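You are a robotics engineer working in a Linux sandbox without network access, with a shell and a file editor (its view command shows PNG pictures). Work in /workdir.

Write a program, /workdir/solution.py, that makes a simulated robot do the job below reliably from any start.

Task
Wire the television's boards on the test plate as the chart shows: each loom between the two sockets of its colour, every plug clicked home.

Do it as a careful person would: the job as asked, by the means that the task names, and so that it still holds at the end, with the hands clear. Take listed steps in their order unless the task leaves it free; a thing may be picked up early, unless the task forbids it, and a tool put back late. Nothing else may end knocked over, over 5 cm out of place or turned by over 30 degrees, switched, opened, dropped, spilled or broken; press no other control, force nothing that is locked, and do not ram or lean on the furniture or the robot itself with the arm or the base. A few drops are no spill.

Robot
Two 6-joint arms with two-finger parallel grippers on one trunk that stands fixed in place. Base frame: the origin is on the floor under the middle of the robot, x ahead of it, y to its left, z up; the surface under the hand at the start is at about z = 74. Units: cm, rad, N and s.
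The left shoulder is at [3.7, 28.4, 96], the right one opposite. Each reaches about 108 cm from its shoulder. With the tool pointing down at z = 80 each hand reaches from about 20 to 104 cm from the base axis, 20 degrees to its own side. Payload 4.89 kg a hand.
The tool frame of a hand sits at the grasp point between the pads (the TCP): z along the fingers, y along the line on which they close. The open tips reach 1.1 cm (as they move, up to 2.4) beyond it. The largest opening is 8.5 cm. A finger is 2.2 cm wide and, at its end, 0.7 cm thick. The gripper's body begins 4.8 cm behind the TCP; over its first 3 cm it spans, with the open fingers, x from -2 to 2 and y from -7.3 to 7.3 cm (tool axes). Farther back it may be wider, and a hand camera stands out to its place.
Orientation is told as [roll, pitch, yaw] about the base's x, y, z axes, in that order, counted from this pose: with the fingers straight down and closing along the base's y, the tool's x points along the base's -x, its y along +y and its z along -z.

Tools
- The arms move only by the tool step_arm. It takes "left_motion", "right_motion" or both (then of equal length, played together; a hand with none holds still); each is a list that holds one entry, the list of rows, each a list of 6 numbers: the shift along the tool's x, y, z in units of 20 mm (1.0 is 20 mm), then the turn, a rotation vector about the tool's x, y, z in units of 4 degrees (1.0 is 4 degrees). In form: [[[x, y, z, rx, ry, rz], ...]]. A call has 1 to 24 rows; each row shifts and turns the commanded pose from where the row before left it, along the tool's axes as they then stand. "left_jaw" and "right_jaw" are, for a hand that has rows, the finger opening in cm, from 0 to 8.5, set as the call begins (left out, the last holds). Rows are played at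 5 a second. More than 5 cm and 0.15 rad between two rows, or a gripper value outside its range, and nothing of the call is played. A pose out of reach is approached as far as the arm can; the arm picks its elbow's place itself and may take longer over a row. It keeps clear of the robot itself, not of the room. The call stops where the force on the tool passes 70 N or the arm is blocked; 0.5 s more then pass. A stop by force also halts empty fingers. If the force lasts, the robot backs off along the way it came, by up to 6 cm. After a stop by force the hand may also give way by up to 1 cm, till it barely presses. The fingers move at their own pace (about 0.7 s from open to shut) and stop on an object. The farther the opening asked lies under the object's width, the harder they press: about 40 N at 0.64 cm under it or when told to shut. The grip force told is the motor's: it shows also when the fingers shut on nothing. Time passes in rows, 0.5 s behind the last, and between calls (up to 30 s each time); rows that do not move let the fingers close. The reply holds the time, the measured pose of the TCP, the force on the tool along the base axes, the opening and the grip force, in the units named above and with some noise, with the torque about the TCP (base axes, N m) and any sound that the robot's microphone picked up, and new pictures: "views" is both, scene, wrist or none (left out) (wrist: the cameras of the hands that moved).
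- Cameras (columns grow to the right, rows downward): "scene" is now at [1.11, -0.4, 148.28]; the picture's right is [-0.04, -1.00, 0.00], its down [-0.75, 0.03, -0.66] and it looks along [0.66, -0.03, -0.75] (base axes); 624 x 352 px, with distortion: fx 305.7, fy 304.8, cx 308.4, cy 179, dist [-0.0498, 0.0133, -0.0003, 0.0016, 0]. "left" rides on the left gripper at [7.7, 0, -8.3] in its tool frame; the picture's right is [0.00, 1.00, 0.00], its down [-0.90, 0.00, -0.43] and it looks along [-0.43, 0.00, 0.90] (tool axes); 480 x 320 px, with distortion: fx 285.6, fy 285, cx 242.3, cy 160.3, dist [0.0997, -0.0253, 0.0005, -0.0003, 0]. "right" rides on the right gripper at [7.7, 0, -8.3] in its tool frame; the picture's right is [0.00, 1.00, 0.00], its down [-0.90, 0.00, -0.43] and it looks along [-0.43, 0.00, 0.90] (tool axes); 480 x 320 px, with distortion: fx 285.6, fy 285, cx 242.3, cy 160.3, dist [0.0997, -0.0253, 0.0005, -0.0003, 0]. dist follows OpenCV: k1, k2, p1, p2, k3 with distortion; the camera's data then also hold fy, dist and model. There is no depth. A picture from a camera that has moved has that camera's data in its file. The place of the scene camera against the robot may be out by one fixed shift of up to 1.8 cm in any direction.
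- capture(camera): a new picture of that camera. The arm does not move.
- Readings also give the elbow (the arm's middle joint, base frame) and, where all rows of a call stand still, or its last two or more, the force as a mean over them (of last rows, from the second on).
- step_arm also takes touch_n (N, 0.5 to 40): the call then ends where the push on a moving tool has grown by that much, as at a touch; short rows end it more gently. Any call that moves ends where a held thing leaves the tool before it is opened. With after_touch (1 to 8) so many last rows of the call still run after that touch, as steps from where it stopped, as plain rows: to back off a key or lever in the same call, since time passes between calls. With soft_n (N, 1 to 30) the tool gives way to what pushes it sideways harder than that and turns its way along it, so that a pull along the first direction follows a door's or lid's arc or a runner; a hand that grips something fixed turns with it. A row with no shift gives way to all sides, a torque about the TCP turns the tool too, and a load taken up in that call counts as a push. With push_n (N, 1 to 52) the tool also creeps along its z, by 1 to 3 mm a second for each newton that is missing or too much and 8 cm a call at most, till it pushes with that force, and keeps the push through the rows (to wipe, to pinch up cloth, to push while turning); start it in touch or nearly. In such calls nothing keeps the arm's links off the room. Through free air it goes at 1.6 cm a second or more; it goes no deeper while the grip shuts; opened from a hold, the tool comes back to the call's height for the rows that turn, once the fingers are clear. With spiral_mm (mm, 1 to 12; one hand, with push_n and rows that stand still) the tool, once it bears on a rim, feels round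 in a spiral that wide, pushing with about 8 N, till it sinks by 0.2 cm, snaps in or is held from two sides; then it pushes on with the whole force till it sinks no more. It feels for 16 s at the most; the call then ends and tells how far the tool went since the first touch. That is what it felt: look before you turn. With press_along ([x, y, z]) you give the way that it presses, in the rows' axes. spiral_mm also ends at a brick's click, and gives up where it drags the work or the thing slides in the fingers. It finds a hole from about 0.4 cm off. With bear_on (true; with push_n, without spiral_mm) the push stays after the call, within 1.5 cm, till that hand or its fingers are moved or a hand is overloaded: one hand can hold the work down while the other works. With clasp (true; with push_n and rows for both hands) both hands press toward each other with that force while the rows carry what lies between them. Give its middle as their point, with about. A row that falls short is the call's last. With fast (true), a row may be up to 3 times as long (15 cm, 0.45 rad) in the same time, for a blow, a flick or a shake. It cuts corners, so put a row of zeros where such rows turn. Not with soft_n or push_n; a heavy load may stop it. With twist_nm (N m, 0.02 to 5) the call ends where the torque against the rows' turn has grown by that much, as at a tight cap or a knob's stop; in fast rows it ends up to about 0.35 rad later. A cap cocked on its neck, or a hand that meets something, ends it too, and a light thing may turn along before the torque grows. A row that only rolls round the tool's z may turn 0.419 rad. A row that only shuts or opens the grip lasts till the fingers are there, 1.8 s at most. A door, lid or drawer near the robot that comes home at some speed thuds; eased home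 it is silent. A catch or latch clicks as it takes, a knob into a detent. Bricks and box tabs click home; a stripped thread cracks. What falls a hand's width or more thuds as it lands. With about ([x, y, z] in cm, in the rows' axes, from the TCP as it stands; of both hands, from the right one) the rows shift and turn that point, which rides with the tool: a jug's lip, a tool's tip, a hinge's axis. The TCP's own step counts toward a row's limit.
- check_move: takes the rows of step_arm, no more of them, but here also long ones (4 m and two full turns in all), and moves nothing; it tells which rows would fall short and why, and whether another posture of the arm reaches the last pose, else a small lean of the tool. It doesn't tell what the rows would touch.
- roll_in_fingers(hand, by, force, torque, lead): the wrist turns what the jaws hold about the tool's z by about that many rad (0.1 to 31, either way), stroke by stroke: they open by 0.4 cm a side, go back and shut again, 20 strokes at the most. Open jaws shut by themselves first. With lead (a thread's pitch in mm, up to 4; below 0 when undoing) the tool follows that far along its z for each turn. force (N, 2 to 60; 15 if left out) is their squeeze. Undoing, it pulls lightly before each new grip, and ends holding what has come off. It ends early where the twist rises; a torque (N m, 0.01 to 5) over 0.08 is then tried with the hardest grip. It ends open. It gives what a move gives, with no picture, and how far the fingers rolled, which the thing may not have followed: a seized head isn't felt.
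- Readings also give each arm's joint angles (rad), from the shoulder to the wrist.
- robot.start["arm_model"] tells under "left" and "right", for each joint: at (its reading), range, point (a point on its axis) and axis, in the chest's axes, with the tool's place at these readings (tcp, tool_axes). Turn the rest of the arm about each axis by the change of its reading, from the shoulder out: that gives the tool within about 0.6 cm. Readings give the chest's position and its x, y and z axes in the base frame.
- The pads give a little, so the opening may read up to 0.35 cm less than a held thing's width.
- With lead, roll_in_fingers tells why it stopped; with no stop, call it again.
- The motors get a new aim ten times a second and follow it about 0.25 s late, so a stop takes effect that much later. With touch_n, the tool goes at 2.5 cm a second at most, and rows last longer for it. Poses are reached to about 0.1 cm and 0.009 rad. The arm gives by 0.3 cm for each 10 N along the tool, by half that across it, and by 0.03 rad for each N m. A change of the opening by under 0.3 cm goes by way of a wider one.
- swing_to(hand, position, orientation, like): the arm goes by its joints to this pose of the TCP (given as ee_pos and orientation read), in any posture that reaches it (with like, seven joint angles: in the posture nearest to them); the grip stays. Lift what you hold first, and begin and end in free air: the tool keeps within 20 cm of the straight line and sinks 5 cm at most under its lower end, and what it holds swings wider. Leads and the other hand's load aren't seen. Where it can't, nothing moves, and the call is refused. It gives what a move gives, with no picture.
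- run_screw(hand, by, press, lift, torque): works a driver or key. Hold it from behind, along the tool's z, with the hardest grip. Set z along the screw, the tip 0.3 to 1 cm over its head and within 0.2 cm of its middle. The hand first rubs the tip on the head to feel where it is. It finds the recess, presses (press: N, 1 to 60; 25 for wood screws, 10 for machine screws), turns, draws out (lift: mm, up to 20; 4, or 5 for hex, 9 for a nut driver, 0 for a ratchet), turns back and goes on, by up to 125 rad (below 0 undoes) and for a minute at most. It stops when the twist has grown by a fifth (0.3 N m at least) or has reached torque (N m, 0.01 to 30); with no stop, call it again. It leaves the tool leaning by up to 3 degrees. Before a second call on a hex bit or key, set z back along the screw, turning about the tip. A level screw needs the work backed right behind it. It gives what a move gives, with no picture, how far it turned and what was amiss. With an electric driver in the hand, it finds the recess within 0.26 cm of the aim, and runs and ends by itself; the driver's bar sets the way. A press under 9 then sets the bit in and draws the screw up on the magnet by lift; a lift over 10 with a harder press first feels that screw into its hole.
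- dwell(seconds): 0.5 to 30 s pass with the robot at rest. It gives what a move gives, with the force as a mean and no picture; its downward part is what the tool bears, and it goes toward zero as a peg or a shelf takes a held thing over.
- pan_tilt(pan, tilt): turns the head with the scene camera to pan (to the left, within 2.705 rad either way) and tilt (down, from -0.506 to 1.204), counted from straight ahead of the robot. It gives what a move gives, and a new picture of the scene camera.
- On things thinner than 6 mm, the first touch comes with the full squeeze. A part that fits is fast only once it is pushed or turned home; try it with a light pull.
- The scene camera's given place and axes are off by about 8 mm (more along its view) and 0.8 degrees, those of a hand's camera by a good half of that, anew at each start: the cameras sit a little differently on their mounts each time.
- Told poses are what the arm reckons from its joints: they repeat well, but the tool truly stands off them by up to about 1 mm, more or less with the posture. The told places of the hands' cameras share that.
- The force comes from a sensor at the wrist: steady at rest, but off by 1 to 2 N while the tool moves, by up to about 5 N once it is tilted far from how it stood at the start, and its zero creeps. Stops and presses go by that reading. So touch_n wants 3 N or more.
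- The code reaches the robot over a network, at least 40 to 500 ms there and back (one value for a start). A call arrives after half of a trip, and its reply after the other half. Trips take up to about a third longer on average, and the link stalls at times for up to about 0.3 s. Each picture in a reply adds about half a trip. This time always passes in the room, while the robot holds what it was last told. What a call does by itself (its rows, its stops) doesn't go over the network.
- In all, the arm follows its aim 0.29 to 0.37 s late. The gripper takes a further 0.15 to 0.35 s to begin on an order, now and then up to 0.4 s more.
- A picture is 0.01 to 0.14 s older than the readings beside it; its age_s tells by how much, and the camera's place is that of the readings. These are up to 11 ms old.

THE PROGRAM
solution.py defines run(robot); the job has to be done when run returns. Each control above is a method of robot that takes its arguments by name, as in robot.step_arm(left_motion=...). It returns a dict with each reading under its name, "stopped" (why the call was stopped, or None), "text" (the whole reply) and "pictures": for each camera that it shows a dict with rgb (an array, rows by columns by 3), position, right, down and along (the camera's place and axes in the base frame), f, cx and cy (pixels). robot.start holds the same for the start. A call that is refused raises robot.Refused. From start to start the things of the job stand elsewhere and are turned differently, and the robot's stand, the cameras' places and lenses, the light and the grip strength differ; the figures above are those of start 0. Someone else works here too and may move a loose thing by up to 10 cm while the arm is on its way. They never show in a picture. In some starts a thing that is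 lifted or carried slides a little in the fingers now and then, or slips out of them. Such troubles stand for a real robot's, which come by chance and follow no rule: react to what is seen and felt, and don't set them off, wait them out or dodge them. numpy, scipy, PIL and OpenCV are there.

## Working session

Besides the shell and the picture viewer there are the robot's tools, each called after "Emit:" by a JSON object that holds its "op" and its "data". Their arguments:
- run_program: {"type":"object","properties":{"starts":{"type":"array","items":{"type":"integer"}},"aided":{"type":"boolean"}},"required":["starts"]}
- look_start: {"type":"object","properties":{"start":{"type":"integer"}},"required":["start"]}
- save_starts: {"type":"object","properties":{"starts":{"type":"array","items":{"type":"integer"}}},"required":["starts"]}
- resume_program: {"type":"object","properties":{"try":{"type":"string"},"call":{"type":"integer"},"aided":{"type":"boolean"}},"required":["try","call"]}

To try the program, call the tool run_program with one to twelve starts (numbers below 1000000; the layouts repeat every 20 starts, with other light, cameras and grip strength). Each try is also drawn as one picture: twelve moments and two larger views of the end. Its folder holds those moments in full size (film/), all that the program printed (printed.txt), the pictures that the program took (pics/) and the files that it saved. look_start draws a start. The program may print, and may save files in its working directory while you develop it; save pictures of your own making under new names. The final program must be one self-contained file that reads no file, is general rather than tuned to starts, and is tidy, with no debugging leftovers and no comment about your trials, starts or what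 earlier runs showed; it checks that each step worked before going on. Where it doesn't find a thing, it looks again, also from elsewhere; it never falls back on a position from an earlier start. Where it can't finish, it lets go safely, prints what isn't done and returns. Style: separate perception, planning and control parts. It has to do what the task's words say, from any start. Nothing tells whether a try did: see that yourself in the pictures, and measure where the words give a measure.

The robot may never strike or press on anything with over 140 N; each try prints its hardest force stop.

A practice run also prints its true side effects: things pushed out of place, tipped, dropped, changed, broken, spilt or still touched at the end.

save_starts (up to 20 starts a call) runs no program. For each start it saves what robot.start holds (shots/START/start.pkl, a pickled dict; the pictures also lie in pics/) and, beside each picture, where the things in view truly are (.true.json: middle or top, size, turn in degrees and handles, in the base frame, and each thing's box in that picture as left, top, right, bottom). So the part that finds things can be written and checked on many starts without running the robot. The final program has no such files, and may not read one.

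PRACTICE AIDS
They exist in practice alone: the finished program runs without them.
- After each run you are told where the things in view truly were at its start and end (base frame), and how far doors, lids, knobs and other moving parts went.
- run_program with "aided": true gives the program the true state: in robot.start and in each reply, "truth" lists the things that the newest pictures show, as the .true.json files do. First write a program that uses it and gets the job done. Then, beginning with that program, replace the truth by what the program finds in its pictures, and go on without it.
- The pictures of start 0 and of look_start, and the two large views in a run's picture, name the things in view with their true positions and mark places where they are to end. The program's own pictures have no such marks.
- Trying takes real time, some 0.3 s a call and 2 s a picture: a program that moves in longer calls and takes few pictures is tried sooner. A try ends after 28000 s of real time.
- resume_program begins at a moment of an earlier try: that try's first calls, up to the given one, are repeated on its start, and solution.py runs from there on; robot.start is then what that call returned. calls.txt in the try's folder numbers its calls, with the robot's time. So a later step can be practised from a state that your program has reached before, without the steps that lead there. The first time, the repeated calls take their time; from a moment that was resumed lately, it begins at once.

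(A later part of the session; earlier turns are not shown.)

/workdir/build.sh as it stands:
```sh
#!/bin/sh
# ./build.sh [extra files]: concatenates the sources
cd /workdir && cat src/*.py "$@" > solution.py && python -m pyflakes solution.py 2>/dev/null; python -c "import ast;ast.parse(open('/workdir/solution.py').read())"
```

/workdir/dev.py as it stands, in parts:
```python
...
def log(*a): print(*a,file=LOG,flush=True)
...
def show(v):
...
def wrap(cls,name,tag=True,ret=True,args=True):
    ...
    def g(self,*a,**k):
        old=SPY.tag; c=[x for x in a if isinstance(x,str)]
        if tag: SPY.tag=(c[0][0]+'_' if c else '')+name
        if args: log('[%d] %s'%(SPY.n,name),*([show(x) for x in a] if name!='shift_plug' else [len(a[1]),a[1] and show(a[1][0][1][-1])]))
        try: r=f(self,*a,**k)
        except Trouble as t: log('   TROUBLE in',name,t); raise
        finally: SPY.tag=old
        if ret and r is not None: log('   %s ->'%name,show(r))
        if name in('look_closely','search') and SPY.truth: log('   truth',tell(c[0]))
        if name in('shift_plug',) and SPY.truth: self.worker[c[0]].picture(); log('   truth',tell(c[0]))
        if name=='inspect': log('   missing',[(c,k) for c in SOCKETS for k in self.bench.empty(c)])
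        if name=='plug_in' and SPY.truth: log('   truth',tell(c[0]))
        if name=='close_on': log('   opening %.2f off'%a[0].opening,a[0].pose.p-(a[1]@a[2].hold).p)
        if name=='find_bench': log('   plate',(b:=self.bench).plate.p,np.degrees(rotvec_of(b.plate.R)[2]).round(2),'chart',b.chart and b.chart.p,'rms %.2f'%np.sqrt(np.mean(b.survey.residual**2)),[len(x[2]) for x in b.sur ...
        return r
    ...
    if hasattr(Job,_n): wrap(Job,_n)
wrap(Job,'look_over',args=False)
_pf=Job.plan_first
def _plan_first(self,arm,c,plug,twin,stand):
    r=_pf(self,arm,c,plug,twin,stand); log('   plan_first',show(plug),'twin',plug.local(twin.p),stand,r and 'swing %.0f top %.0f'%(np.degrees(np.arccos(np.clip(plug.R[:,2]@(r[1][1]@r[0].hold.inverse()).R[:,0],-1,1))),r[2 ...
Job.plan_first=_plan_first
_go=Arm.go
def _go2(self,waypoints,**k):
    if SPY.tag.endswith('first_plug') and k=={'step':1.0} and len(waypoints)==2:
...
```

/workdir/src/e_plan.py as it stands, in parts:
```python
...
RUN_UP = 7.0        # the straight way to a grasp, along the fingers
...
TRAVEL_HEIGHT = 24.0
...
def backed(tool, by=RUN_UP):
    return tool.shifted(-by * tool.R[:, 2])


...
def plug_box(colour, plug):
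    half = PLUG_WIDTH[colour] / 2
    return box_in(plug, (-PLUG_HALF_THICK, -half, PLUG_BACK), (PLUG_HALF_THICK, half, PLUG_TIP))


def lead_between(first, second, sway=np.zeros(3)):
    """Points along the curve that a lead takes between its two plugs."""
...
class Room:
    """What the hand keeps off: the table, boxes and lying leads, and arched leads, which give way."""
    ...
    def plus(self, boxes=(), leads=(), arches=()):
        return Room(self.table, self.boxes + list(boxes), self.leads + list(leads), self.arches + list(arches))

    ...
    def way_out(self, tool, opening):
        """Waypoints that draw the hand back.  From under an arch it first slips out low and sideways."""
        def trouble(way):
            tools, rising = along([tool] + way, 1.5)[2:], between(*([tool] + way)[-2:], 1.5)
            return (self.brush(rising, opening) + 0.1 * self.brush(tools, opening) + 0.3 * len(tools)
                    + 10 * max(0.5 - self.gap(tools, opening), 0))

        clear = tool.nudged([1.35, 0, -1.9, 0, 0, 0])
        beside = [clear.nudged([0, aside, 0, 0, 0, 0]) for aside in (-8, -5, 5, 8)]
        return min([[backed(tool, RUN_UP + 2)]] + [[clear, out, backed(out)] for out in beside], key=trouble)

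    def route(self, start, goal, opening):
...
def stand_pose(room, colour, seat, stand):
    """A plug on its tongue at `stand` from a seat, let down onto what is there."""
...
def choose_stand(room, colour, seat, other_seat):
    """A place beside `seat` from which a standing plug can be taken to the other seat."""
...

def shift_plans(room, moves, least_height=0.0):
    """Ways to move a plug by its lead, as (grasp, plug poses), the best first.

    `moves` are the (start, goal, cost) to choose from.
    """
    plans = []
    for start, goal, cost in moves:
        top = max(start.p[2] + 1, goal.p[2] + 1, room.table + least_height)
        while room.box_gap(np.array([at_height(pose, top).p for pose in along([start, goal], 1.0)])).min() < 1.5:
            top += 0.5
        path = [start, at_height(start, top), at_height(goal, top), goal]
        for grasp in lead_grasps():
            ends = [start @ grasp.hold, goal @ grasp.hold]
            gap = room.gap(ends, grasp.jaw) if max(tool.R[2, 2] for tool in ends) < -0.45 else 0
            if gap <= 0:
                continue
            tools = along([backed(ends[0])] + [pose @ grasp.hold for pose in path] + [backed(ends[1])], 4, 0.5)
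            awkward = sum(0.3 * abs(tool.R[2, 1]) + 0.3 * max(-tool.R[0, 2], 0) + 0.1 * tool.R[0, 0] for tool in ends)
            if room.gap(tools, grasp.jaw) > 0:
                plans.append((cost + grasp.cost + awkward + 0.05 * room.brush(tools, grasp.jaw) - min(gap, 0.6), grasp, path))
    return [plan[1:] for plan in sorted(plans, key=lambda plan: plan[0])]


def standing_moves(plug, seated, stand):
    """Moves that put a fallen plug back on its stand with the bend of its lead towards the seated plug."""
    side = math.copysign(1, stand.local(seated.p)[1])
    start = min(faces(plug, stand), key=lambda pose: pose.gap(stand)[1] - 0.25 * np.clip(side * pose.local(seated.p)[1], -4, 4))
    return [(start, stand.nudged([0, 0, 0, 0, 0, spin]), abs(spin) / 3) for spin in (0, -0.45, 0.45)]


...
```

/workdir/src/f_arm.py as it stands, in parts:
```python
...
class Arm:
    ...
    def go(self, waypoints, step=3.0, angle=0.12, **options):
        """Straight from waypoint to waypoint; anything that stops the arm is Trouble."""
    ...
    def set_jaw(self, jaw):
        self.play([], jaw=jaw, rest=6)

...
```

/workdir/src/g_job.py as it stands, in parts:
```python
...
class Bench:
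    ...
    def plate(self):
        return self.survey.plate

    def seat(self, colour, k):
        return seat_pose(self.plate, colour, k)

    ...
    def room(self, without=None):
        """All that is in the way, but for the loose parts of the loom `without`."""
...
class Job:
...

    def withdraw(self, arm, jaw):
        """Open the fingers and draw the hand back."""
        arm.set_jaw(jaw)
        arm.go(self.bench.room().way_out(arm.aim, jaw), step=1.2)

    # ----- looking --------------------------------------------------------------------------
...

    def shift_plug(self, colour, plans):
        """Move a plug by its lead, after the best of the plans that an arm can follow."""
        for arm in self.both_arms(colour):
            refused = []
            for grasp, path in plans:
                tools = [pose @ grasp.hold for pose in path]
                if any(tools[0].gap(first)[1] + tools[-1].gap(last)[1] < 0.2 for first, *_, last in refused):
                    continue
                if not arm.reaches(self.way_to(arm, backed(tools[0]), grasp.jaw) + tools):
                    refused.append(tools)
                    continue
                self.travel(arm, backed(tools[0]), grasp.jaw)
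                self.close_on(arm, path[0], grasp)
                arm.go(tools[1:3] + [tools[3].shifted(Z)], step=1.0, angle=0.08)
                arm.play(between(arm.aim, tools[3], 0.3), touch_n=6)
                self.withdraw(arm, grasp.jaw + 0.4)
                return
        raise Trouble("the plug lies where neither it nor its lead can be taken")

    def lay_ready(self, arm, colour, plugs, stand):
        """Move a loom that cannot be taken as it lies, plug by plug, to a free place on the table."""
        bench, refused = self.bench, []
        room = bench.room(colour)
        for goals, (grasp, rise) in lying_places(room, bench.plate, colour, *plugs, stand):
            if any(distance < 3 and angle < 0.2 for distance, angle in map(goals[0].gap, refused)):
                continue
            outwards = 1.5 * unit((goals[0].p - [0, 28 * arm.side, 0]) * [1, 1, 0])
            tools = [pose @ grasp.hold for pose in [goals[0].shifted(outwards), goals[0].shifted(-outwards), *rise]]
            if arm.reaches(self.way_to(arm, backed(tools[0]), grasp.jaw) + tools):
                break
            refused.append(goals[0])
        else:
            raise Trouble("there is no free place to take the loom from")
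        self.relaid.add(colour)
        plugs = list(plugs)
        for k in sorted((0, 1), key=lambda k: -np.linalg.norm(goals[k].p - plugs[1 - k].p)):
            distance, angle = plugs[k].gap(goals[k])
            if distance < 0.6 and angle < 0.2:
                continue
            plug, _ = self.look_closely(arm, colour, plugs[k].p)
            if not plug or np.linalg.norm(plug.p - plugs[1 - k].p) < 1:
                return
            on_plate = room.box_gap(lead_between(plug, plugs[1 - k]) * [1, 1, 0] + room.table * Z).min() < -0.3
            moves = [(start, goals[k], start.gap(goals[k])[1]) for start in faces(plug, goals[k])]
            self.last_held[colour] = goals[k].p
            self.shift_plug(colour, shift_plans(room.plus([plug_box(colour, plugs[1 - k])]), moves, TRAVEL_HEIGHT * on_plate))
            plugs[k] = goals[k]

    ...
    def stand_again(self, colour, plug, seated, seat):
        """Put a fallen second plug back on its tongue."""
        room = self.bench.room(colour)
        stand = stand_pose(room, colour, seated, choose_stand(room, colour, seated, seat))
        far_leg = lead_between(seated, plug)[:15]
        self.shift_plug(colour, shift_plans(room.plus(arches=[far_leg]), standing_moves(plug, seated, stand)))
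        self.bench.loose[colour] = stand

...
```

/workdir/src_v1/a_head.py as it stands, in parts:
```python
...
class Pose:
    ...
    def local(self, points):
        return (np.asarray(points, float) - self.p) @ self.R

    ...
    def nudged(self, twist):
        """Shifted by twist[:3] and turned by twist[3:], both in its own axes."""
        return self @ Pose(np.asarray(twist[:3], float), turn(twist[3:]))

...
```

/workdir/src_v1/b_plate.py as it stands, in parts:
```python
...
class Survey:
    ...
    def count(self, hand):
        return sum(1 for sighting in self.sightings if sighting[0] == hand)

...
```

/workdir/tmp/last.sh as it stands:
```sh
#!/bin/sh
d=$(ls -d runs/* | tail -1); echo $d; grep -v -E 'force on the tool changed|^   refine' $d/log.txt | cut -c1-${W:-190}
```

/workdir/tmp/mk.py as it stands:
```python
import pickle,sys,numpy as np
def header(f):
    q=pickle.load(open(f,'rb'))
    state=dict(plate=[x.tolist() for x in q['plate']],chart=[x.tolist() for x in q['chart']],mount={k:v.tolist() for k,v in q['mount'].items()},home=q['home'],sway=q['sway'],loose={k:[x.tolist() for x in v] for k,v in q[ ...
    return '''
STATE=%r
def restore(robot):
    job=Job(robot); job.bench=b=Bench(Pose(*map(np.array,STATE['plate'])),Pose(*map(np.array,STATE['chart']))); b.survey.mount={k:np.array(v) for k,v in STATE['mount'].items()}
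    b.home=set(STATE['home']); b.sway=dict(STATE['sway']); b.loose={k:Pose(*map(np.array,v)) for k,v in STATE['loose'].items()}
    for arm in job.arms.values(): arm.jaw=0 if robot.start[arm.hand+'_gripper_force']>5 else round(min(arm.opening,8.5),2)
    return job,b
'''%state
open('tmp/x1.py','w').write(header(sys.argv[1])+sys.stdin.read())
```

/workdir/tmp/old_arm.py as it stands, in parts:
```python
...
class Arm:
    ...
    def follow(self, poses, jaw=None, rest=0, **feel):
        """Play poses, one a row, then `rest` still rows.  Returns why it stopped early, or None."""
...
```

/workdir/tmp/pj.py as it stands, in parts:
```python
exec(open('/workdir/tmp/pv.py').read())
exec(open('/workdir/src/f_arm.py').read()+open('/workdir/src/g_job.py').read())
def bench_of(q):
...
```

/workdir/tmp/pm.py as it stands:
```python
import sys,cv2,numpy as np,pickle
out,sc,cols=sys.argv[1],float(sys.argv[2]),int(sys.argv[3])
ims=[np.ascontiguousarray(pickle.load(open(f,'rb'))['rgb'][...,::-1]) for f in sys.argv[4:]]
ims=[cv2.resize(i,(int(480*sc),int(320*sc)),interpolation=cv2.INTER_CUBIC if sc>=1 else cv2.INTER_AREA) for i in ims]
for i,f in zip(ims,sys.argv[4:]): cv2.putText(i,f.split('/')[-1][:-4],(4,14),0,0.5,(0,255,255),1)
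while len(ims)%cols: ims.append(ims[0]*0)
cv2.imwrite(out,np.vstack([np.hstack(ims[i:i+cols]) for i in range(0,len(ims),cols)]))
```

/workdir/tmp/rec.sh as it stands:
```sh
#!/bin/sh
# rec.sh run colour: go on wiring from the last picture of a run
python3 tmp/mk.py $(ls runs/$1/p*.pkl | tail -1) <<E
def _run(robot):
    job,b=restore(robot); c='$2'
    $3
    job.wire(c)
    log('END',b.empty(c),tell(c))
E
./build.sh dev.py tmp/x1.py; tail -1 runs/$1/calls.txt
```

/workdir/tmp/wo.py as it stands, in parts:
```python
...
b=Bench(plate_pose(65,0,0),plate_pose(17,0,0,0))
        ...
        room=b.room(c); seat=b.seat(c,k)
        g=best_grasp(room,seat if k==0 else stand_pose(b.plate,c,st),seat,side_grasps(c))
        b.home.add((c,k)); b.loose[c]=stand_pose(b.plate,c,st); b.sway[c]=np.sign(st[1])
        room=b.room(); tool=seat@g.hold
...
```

Emit:
{"op": "resume_program", "data": {"try": "030_start0", "call": 71, "aided": true}}

```text
start 0: the program ran to its end; ended at 243 s after 57 calls; force stops 0; side effects: none; picture: runs/033_start0/film.png
truly, at the start (base frame, cm): red loom middle [61.7, 23.3, 74.3]; red plug middle [61.9, 14.7, 74.5], turned -59.0 degrees; red plug middle [66.3, 16.0, 74.5], turned -121.0 degrees; yellow loom middle [75.0, 21.7, 74.3]; yellow plug middle [74.2, 13.1, 74.5], turned 69.0 degrees; yellow plug middle [78.7, 13.9, 74.5], turned 116.0 degrees; blue loom middle [70.9, -42.6, 74.3]; blue plug middle [68.6, -34.3, 74.5], turned 84.0 degrees; blue plug middle [73.2, -34.3, 74.5], turned 102.0 degrees; green loom middle [60.2, -30.0, 75.0]; green plug middle [53.9, -24.5, 74.5], turned 149.0 degrees; green plug middle [57.7, -21.9, 74.5], turned 164.0 degrees; orange loom middle [86.3, -47.6, 74.3];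 orange plug middle [82.0, -40.2, 74.5], turned 26.0 degrees; orange plug middle [86.4, -39.0, 74.5], turned -101.0 degrees; screen cloth middle [85.9, 42.8, 75.3], its own corners [[74.1, 32.4, 74.1], [95.2, 32.4, 74.1], [96.9, 52.1, 74.4], [75.1, 52.6, 74.2]], 43% lying open
truly, at the end (base frame, cm): red loom middle [61.7, 23.3, 74.3]; red plug middle [61.9, 14.7, 74.5], turned -59.0 degrees; red plug middle [66.3, 16.0, 74.5], turned -121.0 degrees; yellow loom middle [75.0, 21.7, 74.3]; yellow plug middle [74.2, 13.1, 74.5], turned 69.0 degrees; yellow plug middle [78.7, 13.9, 74.5], turned 116.0 degrees; blue loom middle [74.2, -12.2, 84.6]; blue plug middle [78.5, -11.5, 77.3], turned -180.0 degrees; blue plug middle [71.0, -16.5, 77.3], turned -179.0 degrees; green loom middle [60.2, -30.0, 75.0]; green plug middle [53.9, -24.5, 74.5], turned 149.0 degrees; green plug middle [57.7, -21.9, 74.5], turned 164.0 degrees; orange loom middle [86.3, -47.6, 74.3]; orange plug middle [82.0, -40.2, 74.5], turned 26.0 degrees; orange plug middle [86.4, -39.0, 74.5], turned -101.0 degrees; wiring chart middle [101.7, -21.3, 87.3], turned -91.0 degrees
```

```bash
cd /workdir && tmp/last.sh
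```

```text
runs/033_start0
[0] second_plug blue
[0] look_closely right blue [79.18 -2.55 75.91]
   look_closely -> [None [. . .]]
   truth [[4.97 -0.58 3.34] y-180 t2, [0.27 -1.18 2.24] y157 t67]
[9] search right blue [[78.86 -6.99 76.60] [64.53 -11.42 77.28] [78.53 2.58 77.28] [78.53 -25.42 77.28]] 1
   search -> [P([0.34 -1.09 2.34] a[-0.46 -0.81 -0.35] n[-0.88 0.40 0.23])]
   truth [[4.97 -0.58 3.34] y-180 t2, [0.27 -1.18 2.24] y157 t67]
[21] second_plug blue
[21] look_closely right blue [73.87 -12.01 76.30]
   look_closely -> [P([0.27 -1.12 2.29] a[-0.47 -0.79 -0.38] n[-0.88 0.41 0.24]) [. .]]
   truth [[4.97 -0.58 3.34] y-180 t2, [0.27 -1.18 2.24] y157 t67]
[27] stand_again blue P([0.27 -1.12 2.29] a[-0.47 -0.79 -0.38] n[-0.88 0.41 0.24]) P([5.00 -0.50 3.32] a[0 0 -1.00] n[-1.00 0 0]) P([-2.50 -5.50 3.32] a[0 0 -1.00] n[-1.00 0 0])
[27] shift_plug 168 P([5.30 8.00 1.95] a[0 0 -1.00] n[-1.00 0 0])
[29] close_on right P([0.27 -1.12 2.29] a[-0.47 -0.79 -0.38] n[-0.88 0.41 0.24]) G(slant50 at[-0.05 0.02 -4.06] play0.60 c0.37)
   opening 0.32 off [-0.04 -0.07 -0.02]
   truth [[4.97 -0.58 3.34] y-180 t2, [5.37 7.92 2.04] y178 t5]
[37] second_plug blue
[37] look_closely right blue [78.83 -2.92 75.91]
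   look_closely -> [P([5.30 8.00 2.08] a[-0.10 0.01 -1.00] n[-0.99 0.14 0.10]) [. .]]
   truth [[4.97 -0.58 3.34] y-180 t2, [5.37 7.92 2.04] y178 t5]
[47] close_on right P([5.36 7.97 2.06] a[-0.07 -0.01 -1.00] n[-1.00 0.05 0.07]) G(slant62 at[0.25 0 -0.19] play0.65 c0.12)
   opening 2.81 off [-0.04 -0.09 -0.08]
[51] plug_in right blue 1 G(slant62 at[0.25 0 -0.19] play0.65 c0.12)
   press (4,) True went [-0.09 0.08 -0.94] force [1.10 0.30 1.90] opening 2.81
   truth [[4.97 -0.58 3.34] y-180 t2, [-2.53 -5.58 3.24] y-179 t1]
END [] [[4.97 -0.58 3.34] y-180 t2, [-2.53 -5.58 3.34] y-179 t1]
real time 142 s
```

```bash
cd /workdir && tmp/rec.sh 032_start0 green
```

```text
115 232.7 s check_move
```

Emit:
{"op": "resume_program", "data": {"try": "032_start0", "call": 115, "aided": true}}

```text
start 0: the program ran to its end; ended at 424 s after 98 calls; force stops 0; side effects: none; picture: runs/034_start0/film.png
truly, at the start (base frame, cm): red loom middle [61.7, 23.3, 74.3]; red plug middle [61.9, 14.7, 74.5], turned -59.0 degrees; red plug middle [66.3, 16.0, 74.5], turned -121.0 degrees; yellow loom middle [75.0, 21.7, 74.3]; yellow plug middle [74.2, 13.1, 74.5], turned 69.0 degrees; yellow plug middle [78.7, 13.9, 74.5], turned 116.0 degrees; blue loom middle [70.9, -42.6, 74.3]; blue plug middle [68.6, -34.3, 74.5], turned 84.0 degrees; blue plug middle [73.2, -34.3, 74.5], turned 102.0 degrees; green loom middle [60.2, -30.0, 75.0]; green plug middle [53.9, -24.5, 74.5], turned 149.0 degrees; green plug middle [57.7, -21.9, 74.5], turned 164.0 degrees; orange loom middle [86.3, -47.6, 74.3]; orange plug middle [82.0, -40.2, 74.5], turned 26.0 degrees; orange plug middle [86.4, -39.0, 74.5], turned -101.0 degrees; screen cloth middle [85.9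, 42.8, 75.3], its own corners [[74.1, 32.4, 74.1], [95.2, 32.4, 74.1], [96.9, 52.1, 74.4], [75.1, 52.6, 74.2]], 43% lying open
truly, at the end (base frame, cm): red loom middle [61.7, 23.3, 74.3]; red plug middle [61.9, 14.7, 74.5], turned -59.0 degrees; red plug middle [66.3, 16.0, 74.5], turned -121.0 degrees; yellow loom middle [75.0, 21.7, 74.3]; yellow plug middle [74.2, 13.1, 74.5], turned 69.0 degrees; yellow plug middle [78.7, 13.9, 74.5], turned 116.0 degrees; blue loom middle [74.2, -12.2, 84.6]; blue plug middle [78.5, -11.5, 77.3], turned -180.0 degrees; blue plug middle [71.0, -16.5, 77.2], turned -179.0 degrees; green loom middle [72.5, -21.7, 84.6]; green plug middle [66.0, -21.5, 77.2], turned 178.0 degrees; green plug middle [79.0, -20.0, 77.2], turned -180.0 degrees; orange loom middle [86.3, -47.6, 74.3]; orange plug middle [82.0, -40.2, 74.5], turned 26.0 degrees; orange plug middle [86.4, -39.0, 74.5], turned -101.0 degrees; wiring chart middle [101.7, -21.3, 87.3], turned -91.0 degrees
```

```bash
cd /workdir && tmp/last.sh; tmp/rec.sh 024_start4 green "job.inspect()"; ls runs/024_start4/p*.pkl | tail -1
```

```text
runs/034_start0
[0] second_plug green
[0] look_closely right green [78.31 -28.88 77.51]
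   look_closely -> [None [. . .]]
   truth [[-4.13 -11.67 2.44] y-152 t64, [5.47 -9.08 3.24] y-180 t0]
[9] search right green [[78.67 -24.40 77.39] [65.03 -19.92 77.28] [79.03 -5.92 77.28] [79.03 -33.92 77.28]] 1
   search -> [P([-4.09 -11.64 2.57] a[-0.77 0.44 -0.46] n[-0.62 -0.37 0.69])]
   truth [[-4.13 -11.67 2.44] y-152 t64, [5.47 -9.08 3.24] y-180 t0]
[22] second_plug green
[22] look_closely right green [69.44 -22.57 76.53]
   look_closely -> [P([-4.18 -11.61 2.59] a[-0.78 0.45 -0.44] n[-0.62 -0.47 0.63]) [. .]]
   truth [[-4.13 -11.67 2.44] y-152 t64, [5.47 -9.08 3.24] y-180 t0]
[28] stand_again green P([-4.18 -11.61 2.59] a[-0.78 0.45 -0.44] n[-0.62 -0.47 0.63]) P([5.50 -9.00 3.32] a[0 0 -1.00] n[-1.00 0 0]) P([-7.50 -10.50 3.32] a[0 0 -1.00] n[-1.00 0 0])
[28] shift_plug 234 P([5.80 -17.00 2.85] a[0 0 -1.00] n[-1.00 0 0])
[30] close_on right P([-4.18 -11.61 2.59] a[-0.78 0.45 -0.44] n[-0.62 -0.47 0.63]) G(slant50 at[-0.05 -0.02 -2.36] play0.60 c0.27)
   opening 0.27 off [0.03 -0.11 -0.10]
   truth [[-3.14 -21.88 5.94] y131 t22, [5.47 -9.08 3.24] y-180 t0]
[38] second_plug green
[38] look_closely right green [79.33 -27.92 76.81]
   look_closely -> [None [. . .]]
   truth [[-0.94 -20.58 1.14] y-163 t48, [5.47 -9.08 3.24] y-180 t0]
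[47] search right green [[79.18 -23.92 77.05] [65.03 -19.92 77.28] [79.03 -5.92 77.28] [79.03 -33.92 77.28]] 1
   search -> [P([-0.96 -20.46 1.22] a[-0.64 -0.32 -0.70] n[0.68 0.20 -0.71])]
   truth [[-0.94 -20.58 1.14] y-163 t48, [5.47 -9.08 3.24] y-180 t0]
[60] second_plug green
[60] look_closely right green [72.57 -31.39 75.18]
   look_closely -> [P([-1.13 -20.59 1.28] a[-0.70 -0.36 -0.62] n[0.18 -0.93 0.33]) [. .]]
   truth [[-0.94 -20.58 1.14] y-163 t48, [5.47 -9.08 3.24] y-180 t0]
      [67] check: right hand would fall short: row 1 (row 1: joint 3 at its end (1 is at the shoulder); short by 0.6 cm and 0.052 rad; another posture of the arm reaches the last
[67] stand_again green P([-1.13 -20.59 1.28] a[-0.70 -0.36 -0.62] n[0.18 -0.93 0.33]) P([5.50 -9.00 3.32] a[0 0 -1.00] n[-1.00 0 0]) P([-7.50 -10.50 3.32] a[0 0 -1.00] n[-1.00 0 0])
[67] shift_plug 239 P([5.80 -17.00 2.85] a[0 0 -1.00] n[-1.00 0 0])
[69] close_on right P([-1.13 -20.59 1.28] a[-0.70 -0.36 -0.62] n[-0.18 0.93 -0.33]) G(slant50 at[0.13 0.75 -4.06] play0.90 c0.22)
   opening 0.32 off [-0.11 0.09 -0.20]
   truth [[5.97 -16.98 3.44] y-168 t9, [5.47 -9.08 3.24] y-180 t0]
[78] second_plug green
[78] look_closely right green [79.33 -27.92 76.81]
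   look_closely -> [P([5.94 -16.88 3.48] a[0.11 -0.12 -0.99] n[0.92 0.38 0.06]) [. .]]
   truth [[5.97 -16.98 3.44] y-168 t9, [5.47 -9.08 3.24] y-180 t0]
[88] close_on right P([6.00 -16.88 3.45] a[0.13 -0.11 -0.98] n[-0.95 -0.28 -0.10]) G(slant55 at[0.25 0 -0.77] play0.65 c0.28)
   opening 1.51 off [-0.14 0.02 -0.14]
[92] plug_in right green 1 G(slant55 at[0.25 0 -0.77] play0.65 c0.28)
   press (4,) True went [-0.16 -0.08 -0.91] force [0.30 0.30 1.80] opening 1.51
   truth [[-7.53 -10.57 3.24] y178 t1, [5.47 -9.08 3.24] y-180 t0]
END [] [[-7.53 -10.57 3.24] y178 t0, [5.47 -9.08 3.24] y-180 t0]
real time 287 s
288 603.8 s step_arm
runs/024_start4/p287_inspect.pkl
```

```bash
cd /workdir && ls runs/034_start0/ | tr '\n' ' '; python3 tmp/pm.py tmp/m.png 1.3 3 runs/034_start0/p038* runs/034_start0/p041* runs/034_start0/p078* runs/034_start0/p081* runs/034_start0/p084* runs/034_start0/p087*; grep -h -A1 'look_closely right green' runs/024_start*/log.txt | grep -- '->' | cut -c1-100
```

```text
calls.txt film film.png log.txt p003_g_look_closely.pkl p006_g_look_closely.pkl p009_g_look_closely.pkl p013_g_search.pkl p016_g_search.pkl p019_g_search.pkl p022_g_search.pkl p025_g_look_closely.pkl p028_g_look_closely.pkl p038_g_stand_again.pkl p041_g_look_closely.pkl p044_g_look_closely.pkl p047_g_look_closely.pkl p051_g_search.pkl p054_g_search.pkl p057_g_search.pkl p060_g_search.pkl p063_g_look_closely.pkl p066_g_look_closely.pkl p078_g_stand_again.pkl p081_g_look_closely.pkl p084_g_look_closely.pkl p087_g_second_plug.pkl p094_g_plug_in.pkl pics printed.txt solution.py    look_closely -> [P([5.76 -17.87 2.80] a[0.11 -0.03 -0.99] n[-0.99 -0.12 -0.10]) [. .]]
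   look_closely -> [P([6.26 -17.58 3.17] a[-0.16 0 -0.99] n[-0.98 -0.08 0.16]) [. .]]
   look_closely -> [P([6.04 -17.86 2.76] a[0 -0.01 -1.00] n[-0.97 -0.23 0.01]) [. .]]
   look_closely -> [P([6.05 -17.80 3.32] a[-0.10 -0.03 -0.99] n[0.97 0.23 -0.10]) [. .]]
   look_closely -> [P([5.92 -17.84 2.79] a[0.04 -0.01 -1.00] n[0.95 -0.31 0.04]) [. .]]
   look_closely -> [P([5.65 -17.86 2.91] a[0.05 -0.01 -1.00] n[-0.97 0.25 -0.05]) [. .]]
```

View /workdir/tmp/m.png

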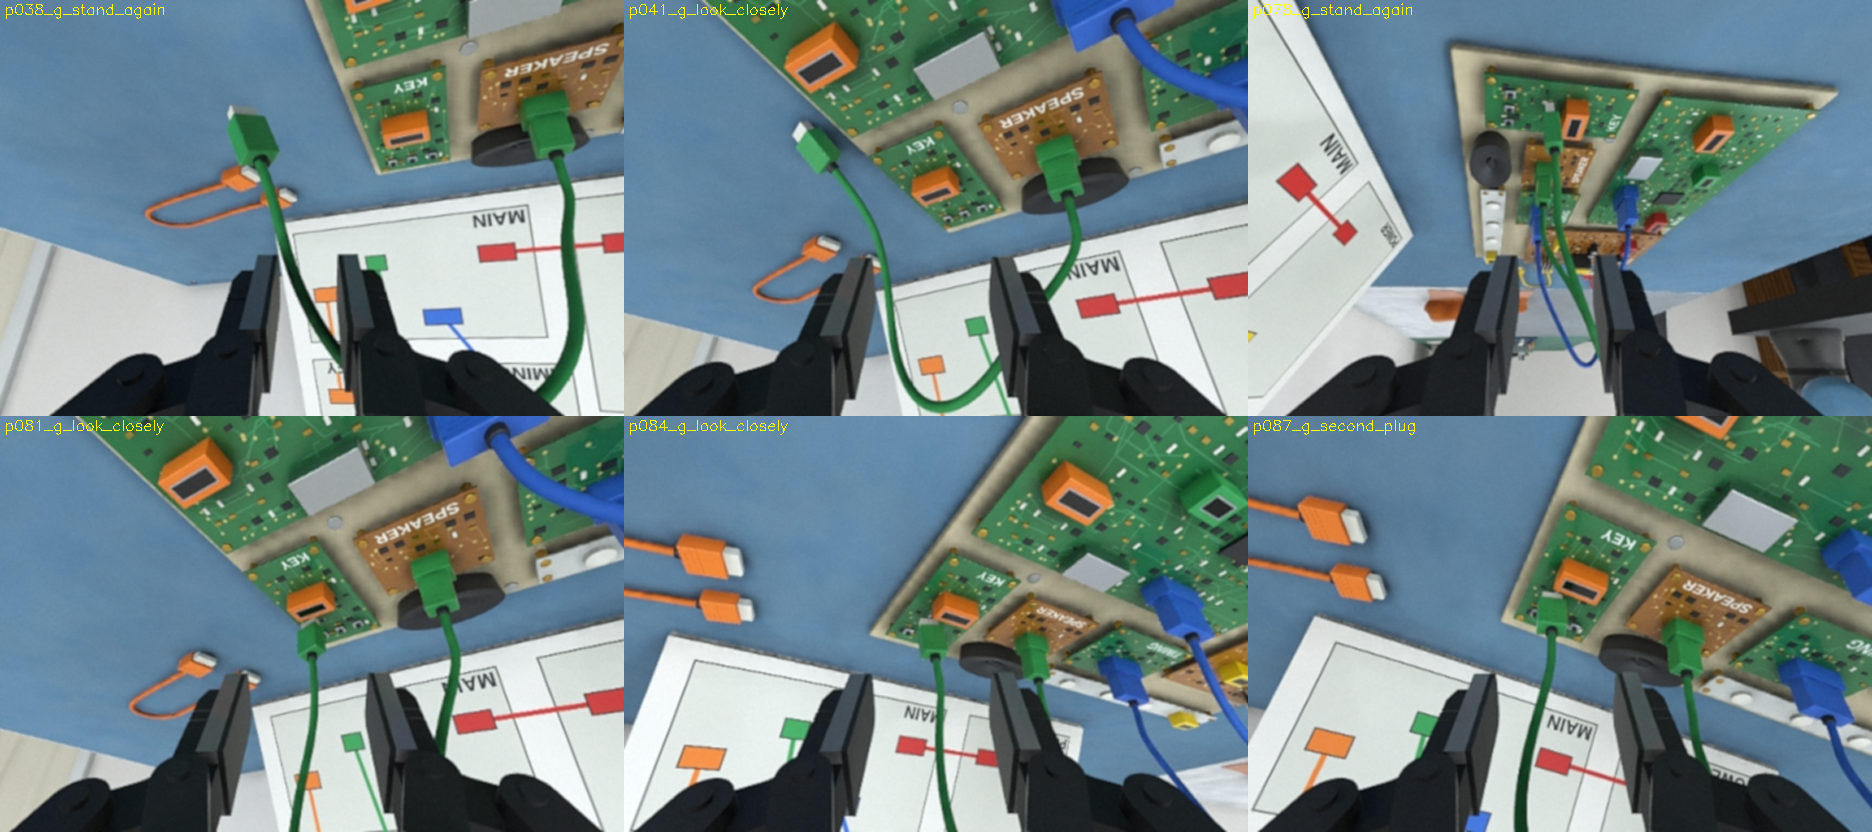

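```bash
cd /workdir && cat > tmp/ed.py <<'E'
def sub(path,old,new):
    s=open(path).read(); assert s.count(old)==1,(path,old,s.count(old)); open(path,'w').write(s.replace(old,new))
def span(path,a,b,new):
    s=open(path).read(); i=s.index(a); j=s.index(b,i); open(path,'w').write(s[:i]+new+s[j:])
H,B,C,P,A,J=['/workdir/src/'+f for f in 'a_head.py b_plate.py c_plug.py e_plan.py f_arm.py g_job.py'.split()]
E
python3 - <<'E'
exec(open('/workdir/tmp/ed.py').read())
sub(P,'''        clear = tool.nudged([1.35, 0, -1.9, 0, 0, 0])
        beside = [clear.nudged([0, aside, 0, 0, 0, 0]) for aside in (-8, -5, 5, 8)]
        return min([[backed(tool, RUN_UP + 2)]] + [[clear, out, backed(out)] for out in beside], key=trouble)
''','''        clear, well_clear = (tool.nudged(times * np.array([1.35, 0, -1.9, 0, 0, 0])) for times in (1, 2.5))
        beside = [clear.nudged([0, aside, 0, 0, 0, 0]) for aside in (-8, -5, 5, 8)]
        ways = [[backed(tool, RUN_UP + 2)], [well_clear, backed(well_clear, 5)]]
        return min(ways + [[clear, out, backed(out)] for out in beside], key=trouble)
''')
sub(P,'def shift_plans(room, moves, least_height=0.0):','def shift_plans(room, moves, least_height):')
sub(J,'''    def withdraw(self, arm, jaw):
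        """Open the fingers and draw the hand back."""
        arm.set_jaw(jaw)
        arm.go(self.bench.room().way_out(arm.aim, jaw), step=1.2)
''','''    def withdraw(self, arm, jaw, room=None):
        """Open the fingers and draw the hand back."""
        arm.set_jaw(jaw)
        arm.go((room or self.bench.room()).way_out(arm.aim, jaw), step=1.2)
''')
sub(J,'''    def shift_plug(self, colour, plans):
        """Move a plug by its lead, after the best of the plans that an arm can follow."""
''','''    def shift_plug(self, colour, room, moves, least_height=0):
        """Move a plug by its lead, in the best way that an arm can follow."""
        plans = shift_plans(room, moves, least_height)
''')
sub(J,'self.withdraw(arm, grasp.jaw + 0.4)','self.withdraw(arm, grasp.jaw + 0.4, room)')
sub(J,'self.shift_plug(colour, shift_plans(room.plus([plug_box(colour, plugs[1 - k])]), moves, TRAVEL_HEIGHT * on_plate))','self.shift_plug(colour, room.plus([plug_box(colour, plugs[1 - k])]), moves, TRAVEL_HEIGHT * on_plate)')
sub(J,'''        far_leg = lead_between(seated, plug)[:15]
        self.shift_plug(colour, shift_plans(room.plus(arches=[far_leg]), standing_moves(plug, seated, stand)))
''','''        own_lead = [lead_between(seated, plug)[:15]] + [lead_between(seated, stand, sway * X)[:24] for sway in (-4, 0, 4)]
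        self.shift_plug(colour, room.plus(arches=own_lead), standing_moves(plug, seated, stand))
''')
sub('/workdir/dev.py',"[len(a[1]),a[1] and show(a[1][0][1][-1])]","[show(a[2][0][1]),a[3:]]")
sub('/workdir/dev.py',"wrap(Job,'look_over',args=False)","""wrap(Job,'look_over',args=False)
_wo=Room.way_out
def _way_out(self,tool,o):
    r=_wo(self,tool,o)
    if len(r)>1: log('   way_out',len(r),r[-2].p-tool.p,'tool z',tool.R[:,2])
    return r
Room.way_out=_way_out""")
sub('/workdir/tmp/wo.py',"stand_pose(b.plate,c,st),seat,side","stand_pose(room,c,b.seat(c,0),st),seat,side")
sub('/workdir/tmp/wo.py',"b.loose[c]=stand_pose(b.plate,c,st)","b.loose[c]=stand_pose(room,c,b.seat(c,0),st); print('stand',choose_stand(room,c,b.seat(c,0),b.seat(c,1)),b.plate.local(b.loose[c].p),'slant') if k==0 else 0")
E
python3 tmp/wo.py | grep slant;  tmp/rec.sh 024_start4 green "job.inspect()"
```

```text
stand (0.3, 8.5) [5.3  8.   1.95] slant
blue 0 slant 55 -> [[-5.2, 0.0, 7.4]]
blue 1 slant 55 -> [[-5.2, 0.0, 7.4]]
stand (0.3, -8.0) [  5.8  -17.     2.85] slant
green 0 slant 55 -> [[-5.5, 0.0, 2.0], [-8.4, 0.0, 6.1]]
green 1 slant 70 -> [[-4.8, 0.0, 3.3], [-6.5, 0.0, 8.0]]
stand (0, -8.8) [  4.5  -24.8    1.35] slant
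orange 0 slant 55 -> [[-2.2, 0.0, 0.8], [-2.2, -8.0, 0.8], [-6.2, -8.0, 6.5]]
orange 1 slant 55 -> [[-5.5, 0.0, 2.0], [-8.4, 0.0, 6.1]]
stand (0, 8.5) [ 9.4  22.5   1.35] slant
yellow 0 slant 55 -> [[-5.2, 0.0, 7.4]]
yellow 1 slant 55 -> [[-5.2, 0.0, 7.4]]
stand (-0.3, -9.0) [-7.8  -1.    4.05] slant
red 0 slant 55 -> [[-5.2, 0.0, 7.4]]
red 1 slant 55 -> [[-5.2, 0.0, 7.4]]
288 603.8 s step_arm
```

Emit:
{"op": "resume_program", "data": {"try": "024_start4", "call": 288, "aided": true}}

```text
start 4: the program ran to its end; ended at 782 s after 60 calls; force stops 1, the hardest at 70 N; side effects: none; picture: runs/035_start4/film.png
truly, at the start (base frame, cm): red loom middle [50.8, 38.1, 74.3]; red plug middle [50.4, 29.5, 74.5], turned -63.0 degrees; red plug middle [54.9, 30.5, 74.5], turned -126.0 degrees; yellow loom middle [68.3, 35.6, 74.3]; yellow plug middle [67.2, 27.1, 74.5], turned 66.0 degrees; yellow plug middle [71.7, 27.7, 74.5], turned 114.0 degrees; blue loom middle [63.1, -30.2, 74.3]; blue plug middle [60.8, -21.9, 74.5], turned 83.0 degrees; blue plug middle [65.4, -22.0, 74.5], turned 102.0 degrees; green loom middle [45.6, -27.0, 74.3]; green plug middle [44.3, -18.5, 74.5], turned -79.0 degrees; green plug middle [48.9, -19.1, 74.5], turned -111.0 degrees; orange loom middle [72.3, -29.9, 74.3]; orange plug middle [71.0, -21.4, 74.5], turned 5.0 degrees; orange plug middle [75.6, -22.0, 74.5], turned -122.0 degrees; wiring chart middle [88.7, 9.1, 87.3], turned -94.0 degrees
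truly, at the end (base frame, cm): red loom middle [56.6, 7.2, 85.3]; red plug middle [56.0, 12.0, 77.3], turned 179.0 degrees; red plug middle [56.0, 3.5, 77.3], turned -180.0 degrees; yellow loom middle [68.2, 16.6, 84.5]; yellow plug middle [64.7, 12.0, 77.2], turned 178.0 degrees; yellow plug middle [72.9, 18.0, 77.3], turned -179.0 degrees; blue loom middle [68.4, 9.2, 81.3]; blue plug middle [68.5, 3.5, 77.2], turned 179.0 degrees; blue plug middle [60.7, 6.9, 76.0], turned 144.0 degrees; green loom middle [62.7, -7.1, 84.7]; green plug middle [56.0, -6.5, 77.3], turned 179.0 degrees; green plug middle [69.0, -5.0, 77.2], turned -180.0 degrees; orange loom middle [58.0, -9.6, 77.3]; orange plug middle [63.0, -15.9, 75.3], turned -128.0 degrees; orange plug middle [58.7, -16.3, 75.4], turned 167.0 degrees; screen cloth middle [75.9, 57.8, 75.3], its own corners [[64.1, 47.4, 74.1], [85.2, 47.4, 74.1], [86.9, 67.1, 74.4], [65.1, 67.6, 74.2]], 43% lying open
```

```bash
cd /workdir && tmp/last.sh
```

```text
runs/035_start4
[0] inspect
      [1] ['stops so far: 1, the hardest at 70 N']
      [3] ['stops so far: 1, the hardest at 70 N']
      [6] ['stops so far: 1, the hardest at 70 N']
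      [8] ['stops so far: 1, the hardest at 70 N']
      [10] ['stops so far: 1, the hardest at 70 N']
      [13] ['stops so far: 1, the hardest at 70 N']
   height green [-7.50 -10.50] 0.60 0.32
   height green [-7.50 -10.50] 0.65 0.26
   height blue [-2.50 -5.50] 0.55 0.20
   height blue [-2.50 -5.50] 0.60 0.22
   height green [5.50 -9.00] 0.70 0.21
   height green [5.50 -9.00] 0.70 0.21
   height orange [-5.00 -15.80] 0.70 0.23
   missing [('blue', 1), ('green', 0), ('green', 1), ('orange', 0), ('orange', 1)]
[14] first_plug green
      [16] ['stops so far: 1, the hardest at 70 N']
   plan_first P([-15.33 -21.81 0.50] a[-0.04 1.00 0] n[0 0 1.00]) twin [0 -3.95 -0.55] (0.3, -8.0) swing 0 top 23
      [20] ['stops so far: 1, the hardest at 70 N']
   plan_first P([-15.28 -21.79 0.50] a[0.07 1.00 0] n[0 0 1.00]) twin [0 -3.94 -1.03] (0.3, -8.0) swing 0 top 23
[23] close_on right P([-15.28 -21.79 0.50] a[0.07 1.00 0] n[0 0 1.00]) G(slant55 at[0.25 0 -0.07] play0.50 c0.09)
      [24] ['stops so far: 1, the hardest at 70 N']
      [26] ['stops so far: 1, the hardest at 70 N']
   opening 1.48 off [0.01 -0.33 0.21]
      [27] ['stops so far: 1, the hardest at 70 N']
      [28] ['stops so far: 1, the hardest at 70 N']
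      [29] ['stops so far: 1, the hardest at 70 N']
   hang [-0.71 -5.20 -12.60] [[5.84 -13.09 19.05] y180 t3, [5.13 -18.28 6.45] y174 t14]
      [31] ['stops so far: 1, the hardest at 70 N']
[31] plug_in right green 0 G(slant55 at[0.25 0 -0.07] play0.50 c0.09)
      [32] ['stops so far: 1, the hardest at 70 N']
      [34] ['stops so far: 1, the hardest at 70 N']
      [35] ['stops so far: 1, the hardest at 70 N']
   press (4,) True went [-0.17 0.09 -0.87] force [-3.00 1.10 2.70] opening 1.48
   truth [[5.73 -17.89 3.35] y176 t3, [5.44 -9.08 3.25] y-180 t1]
      [36] ['stops so far: 1, the hardest at 70 N']
   way_out 3 [-2.21 -5.01 0.67] tool z [0.61 0 -0.79]
      [37] ['stops so far: 1, the hardest at 70 N']
[37] second_plug green
[37] look_closely right green [69.37 -12.91 76.80]
      [39] ['stops so far: 1, the hardest at 70 N']
      [42] ['stops so far: 1, the hardest at 70 N']
      [45] ['stops so far: 1, the hardest at 70 N']
   look_closely -> [P([5.74 -17.82 3.42] a[0.07 -0.04 -1.00] n[0.98 -0.18 0.08]) [. . .]]
   truth [[5.73 -17.89 3.35] y176 t4, [5.44 -9.08 3.25] y-180 t0]
      [48] ['stops so far: 1, the hardest at 70 N']
[50] close_on right P([5.70 -17.80 3.41] a[0.06 -0.03 -1.00] n[-0.99 0.13 -0.06]) G(slant55 at[0.25 0 -0.52] play0.65 c0.19)
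      [51] ['stops so far: 1, the hardest at 70 N']
      [52] ['stops so far: 1, the hardest at 70 N']
      [53] ['stops so far: 1, the hardest at 70 N']
   opening 1.56 off [-0.01 -0.01 -0.02]
      [54] ['stops so far: 1, the hardest at 70 N']
[54] plug_in right green 1 G(slant55 at[0.25 0 -0.52] play0.65 c0.19)
      [55] ['stops so far: 1, the hardest at 70 N']
      [57] ['stops so far: 1, the hardest at 70 N']
      [58] ['stops so far: 1, the hardest at 70 N']
   press (4,) True went [-0.47 0.03 -0.88] force [-2.50 0.40 2.10] opening 1.48
   truth [[-7.56 -10.57 3.35] y179 t3, [5.44 -9.08 3.25] y-180 t0]
      [59] ['stops so far: 1, the hardest at 70 N']
   way_out 2 [-5.56 -0.04 1.74] tool z [0.60 0.01 -0.80]
      [60] ['stops so far: 1, the hardest at 70 N']
END [] [[-7.56 -10.57 3.35] y179 t1, [5.44 -9.08 3.25] y-180 t0]
real time 190 s
```

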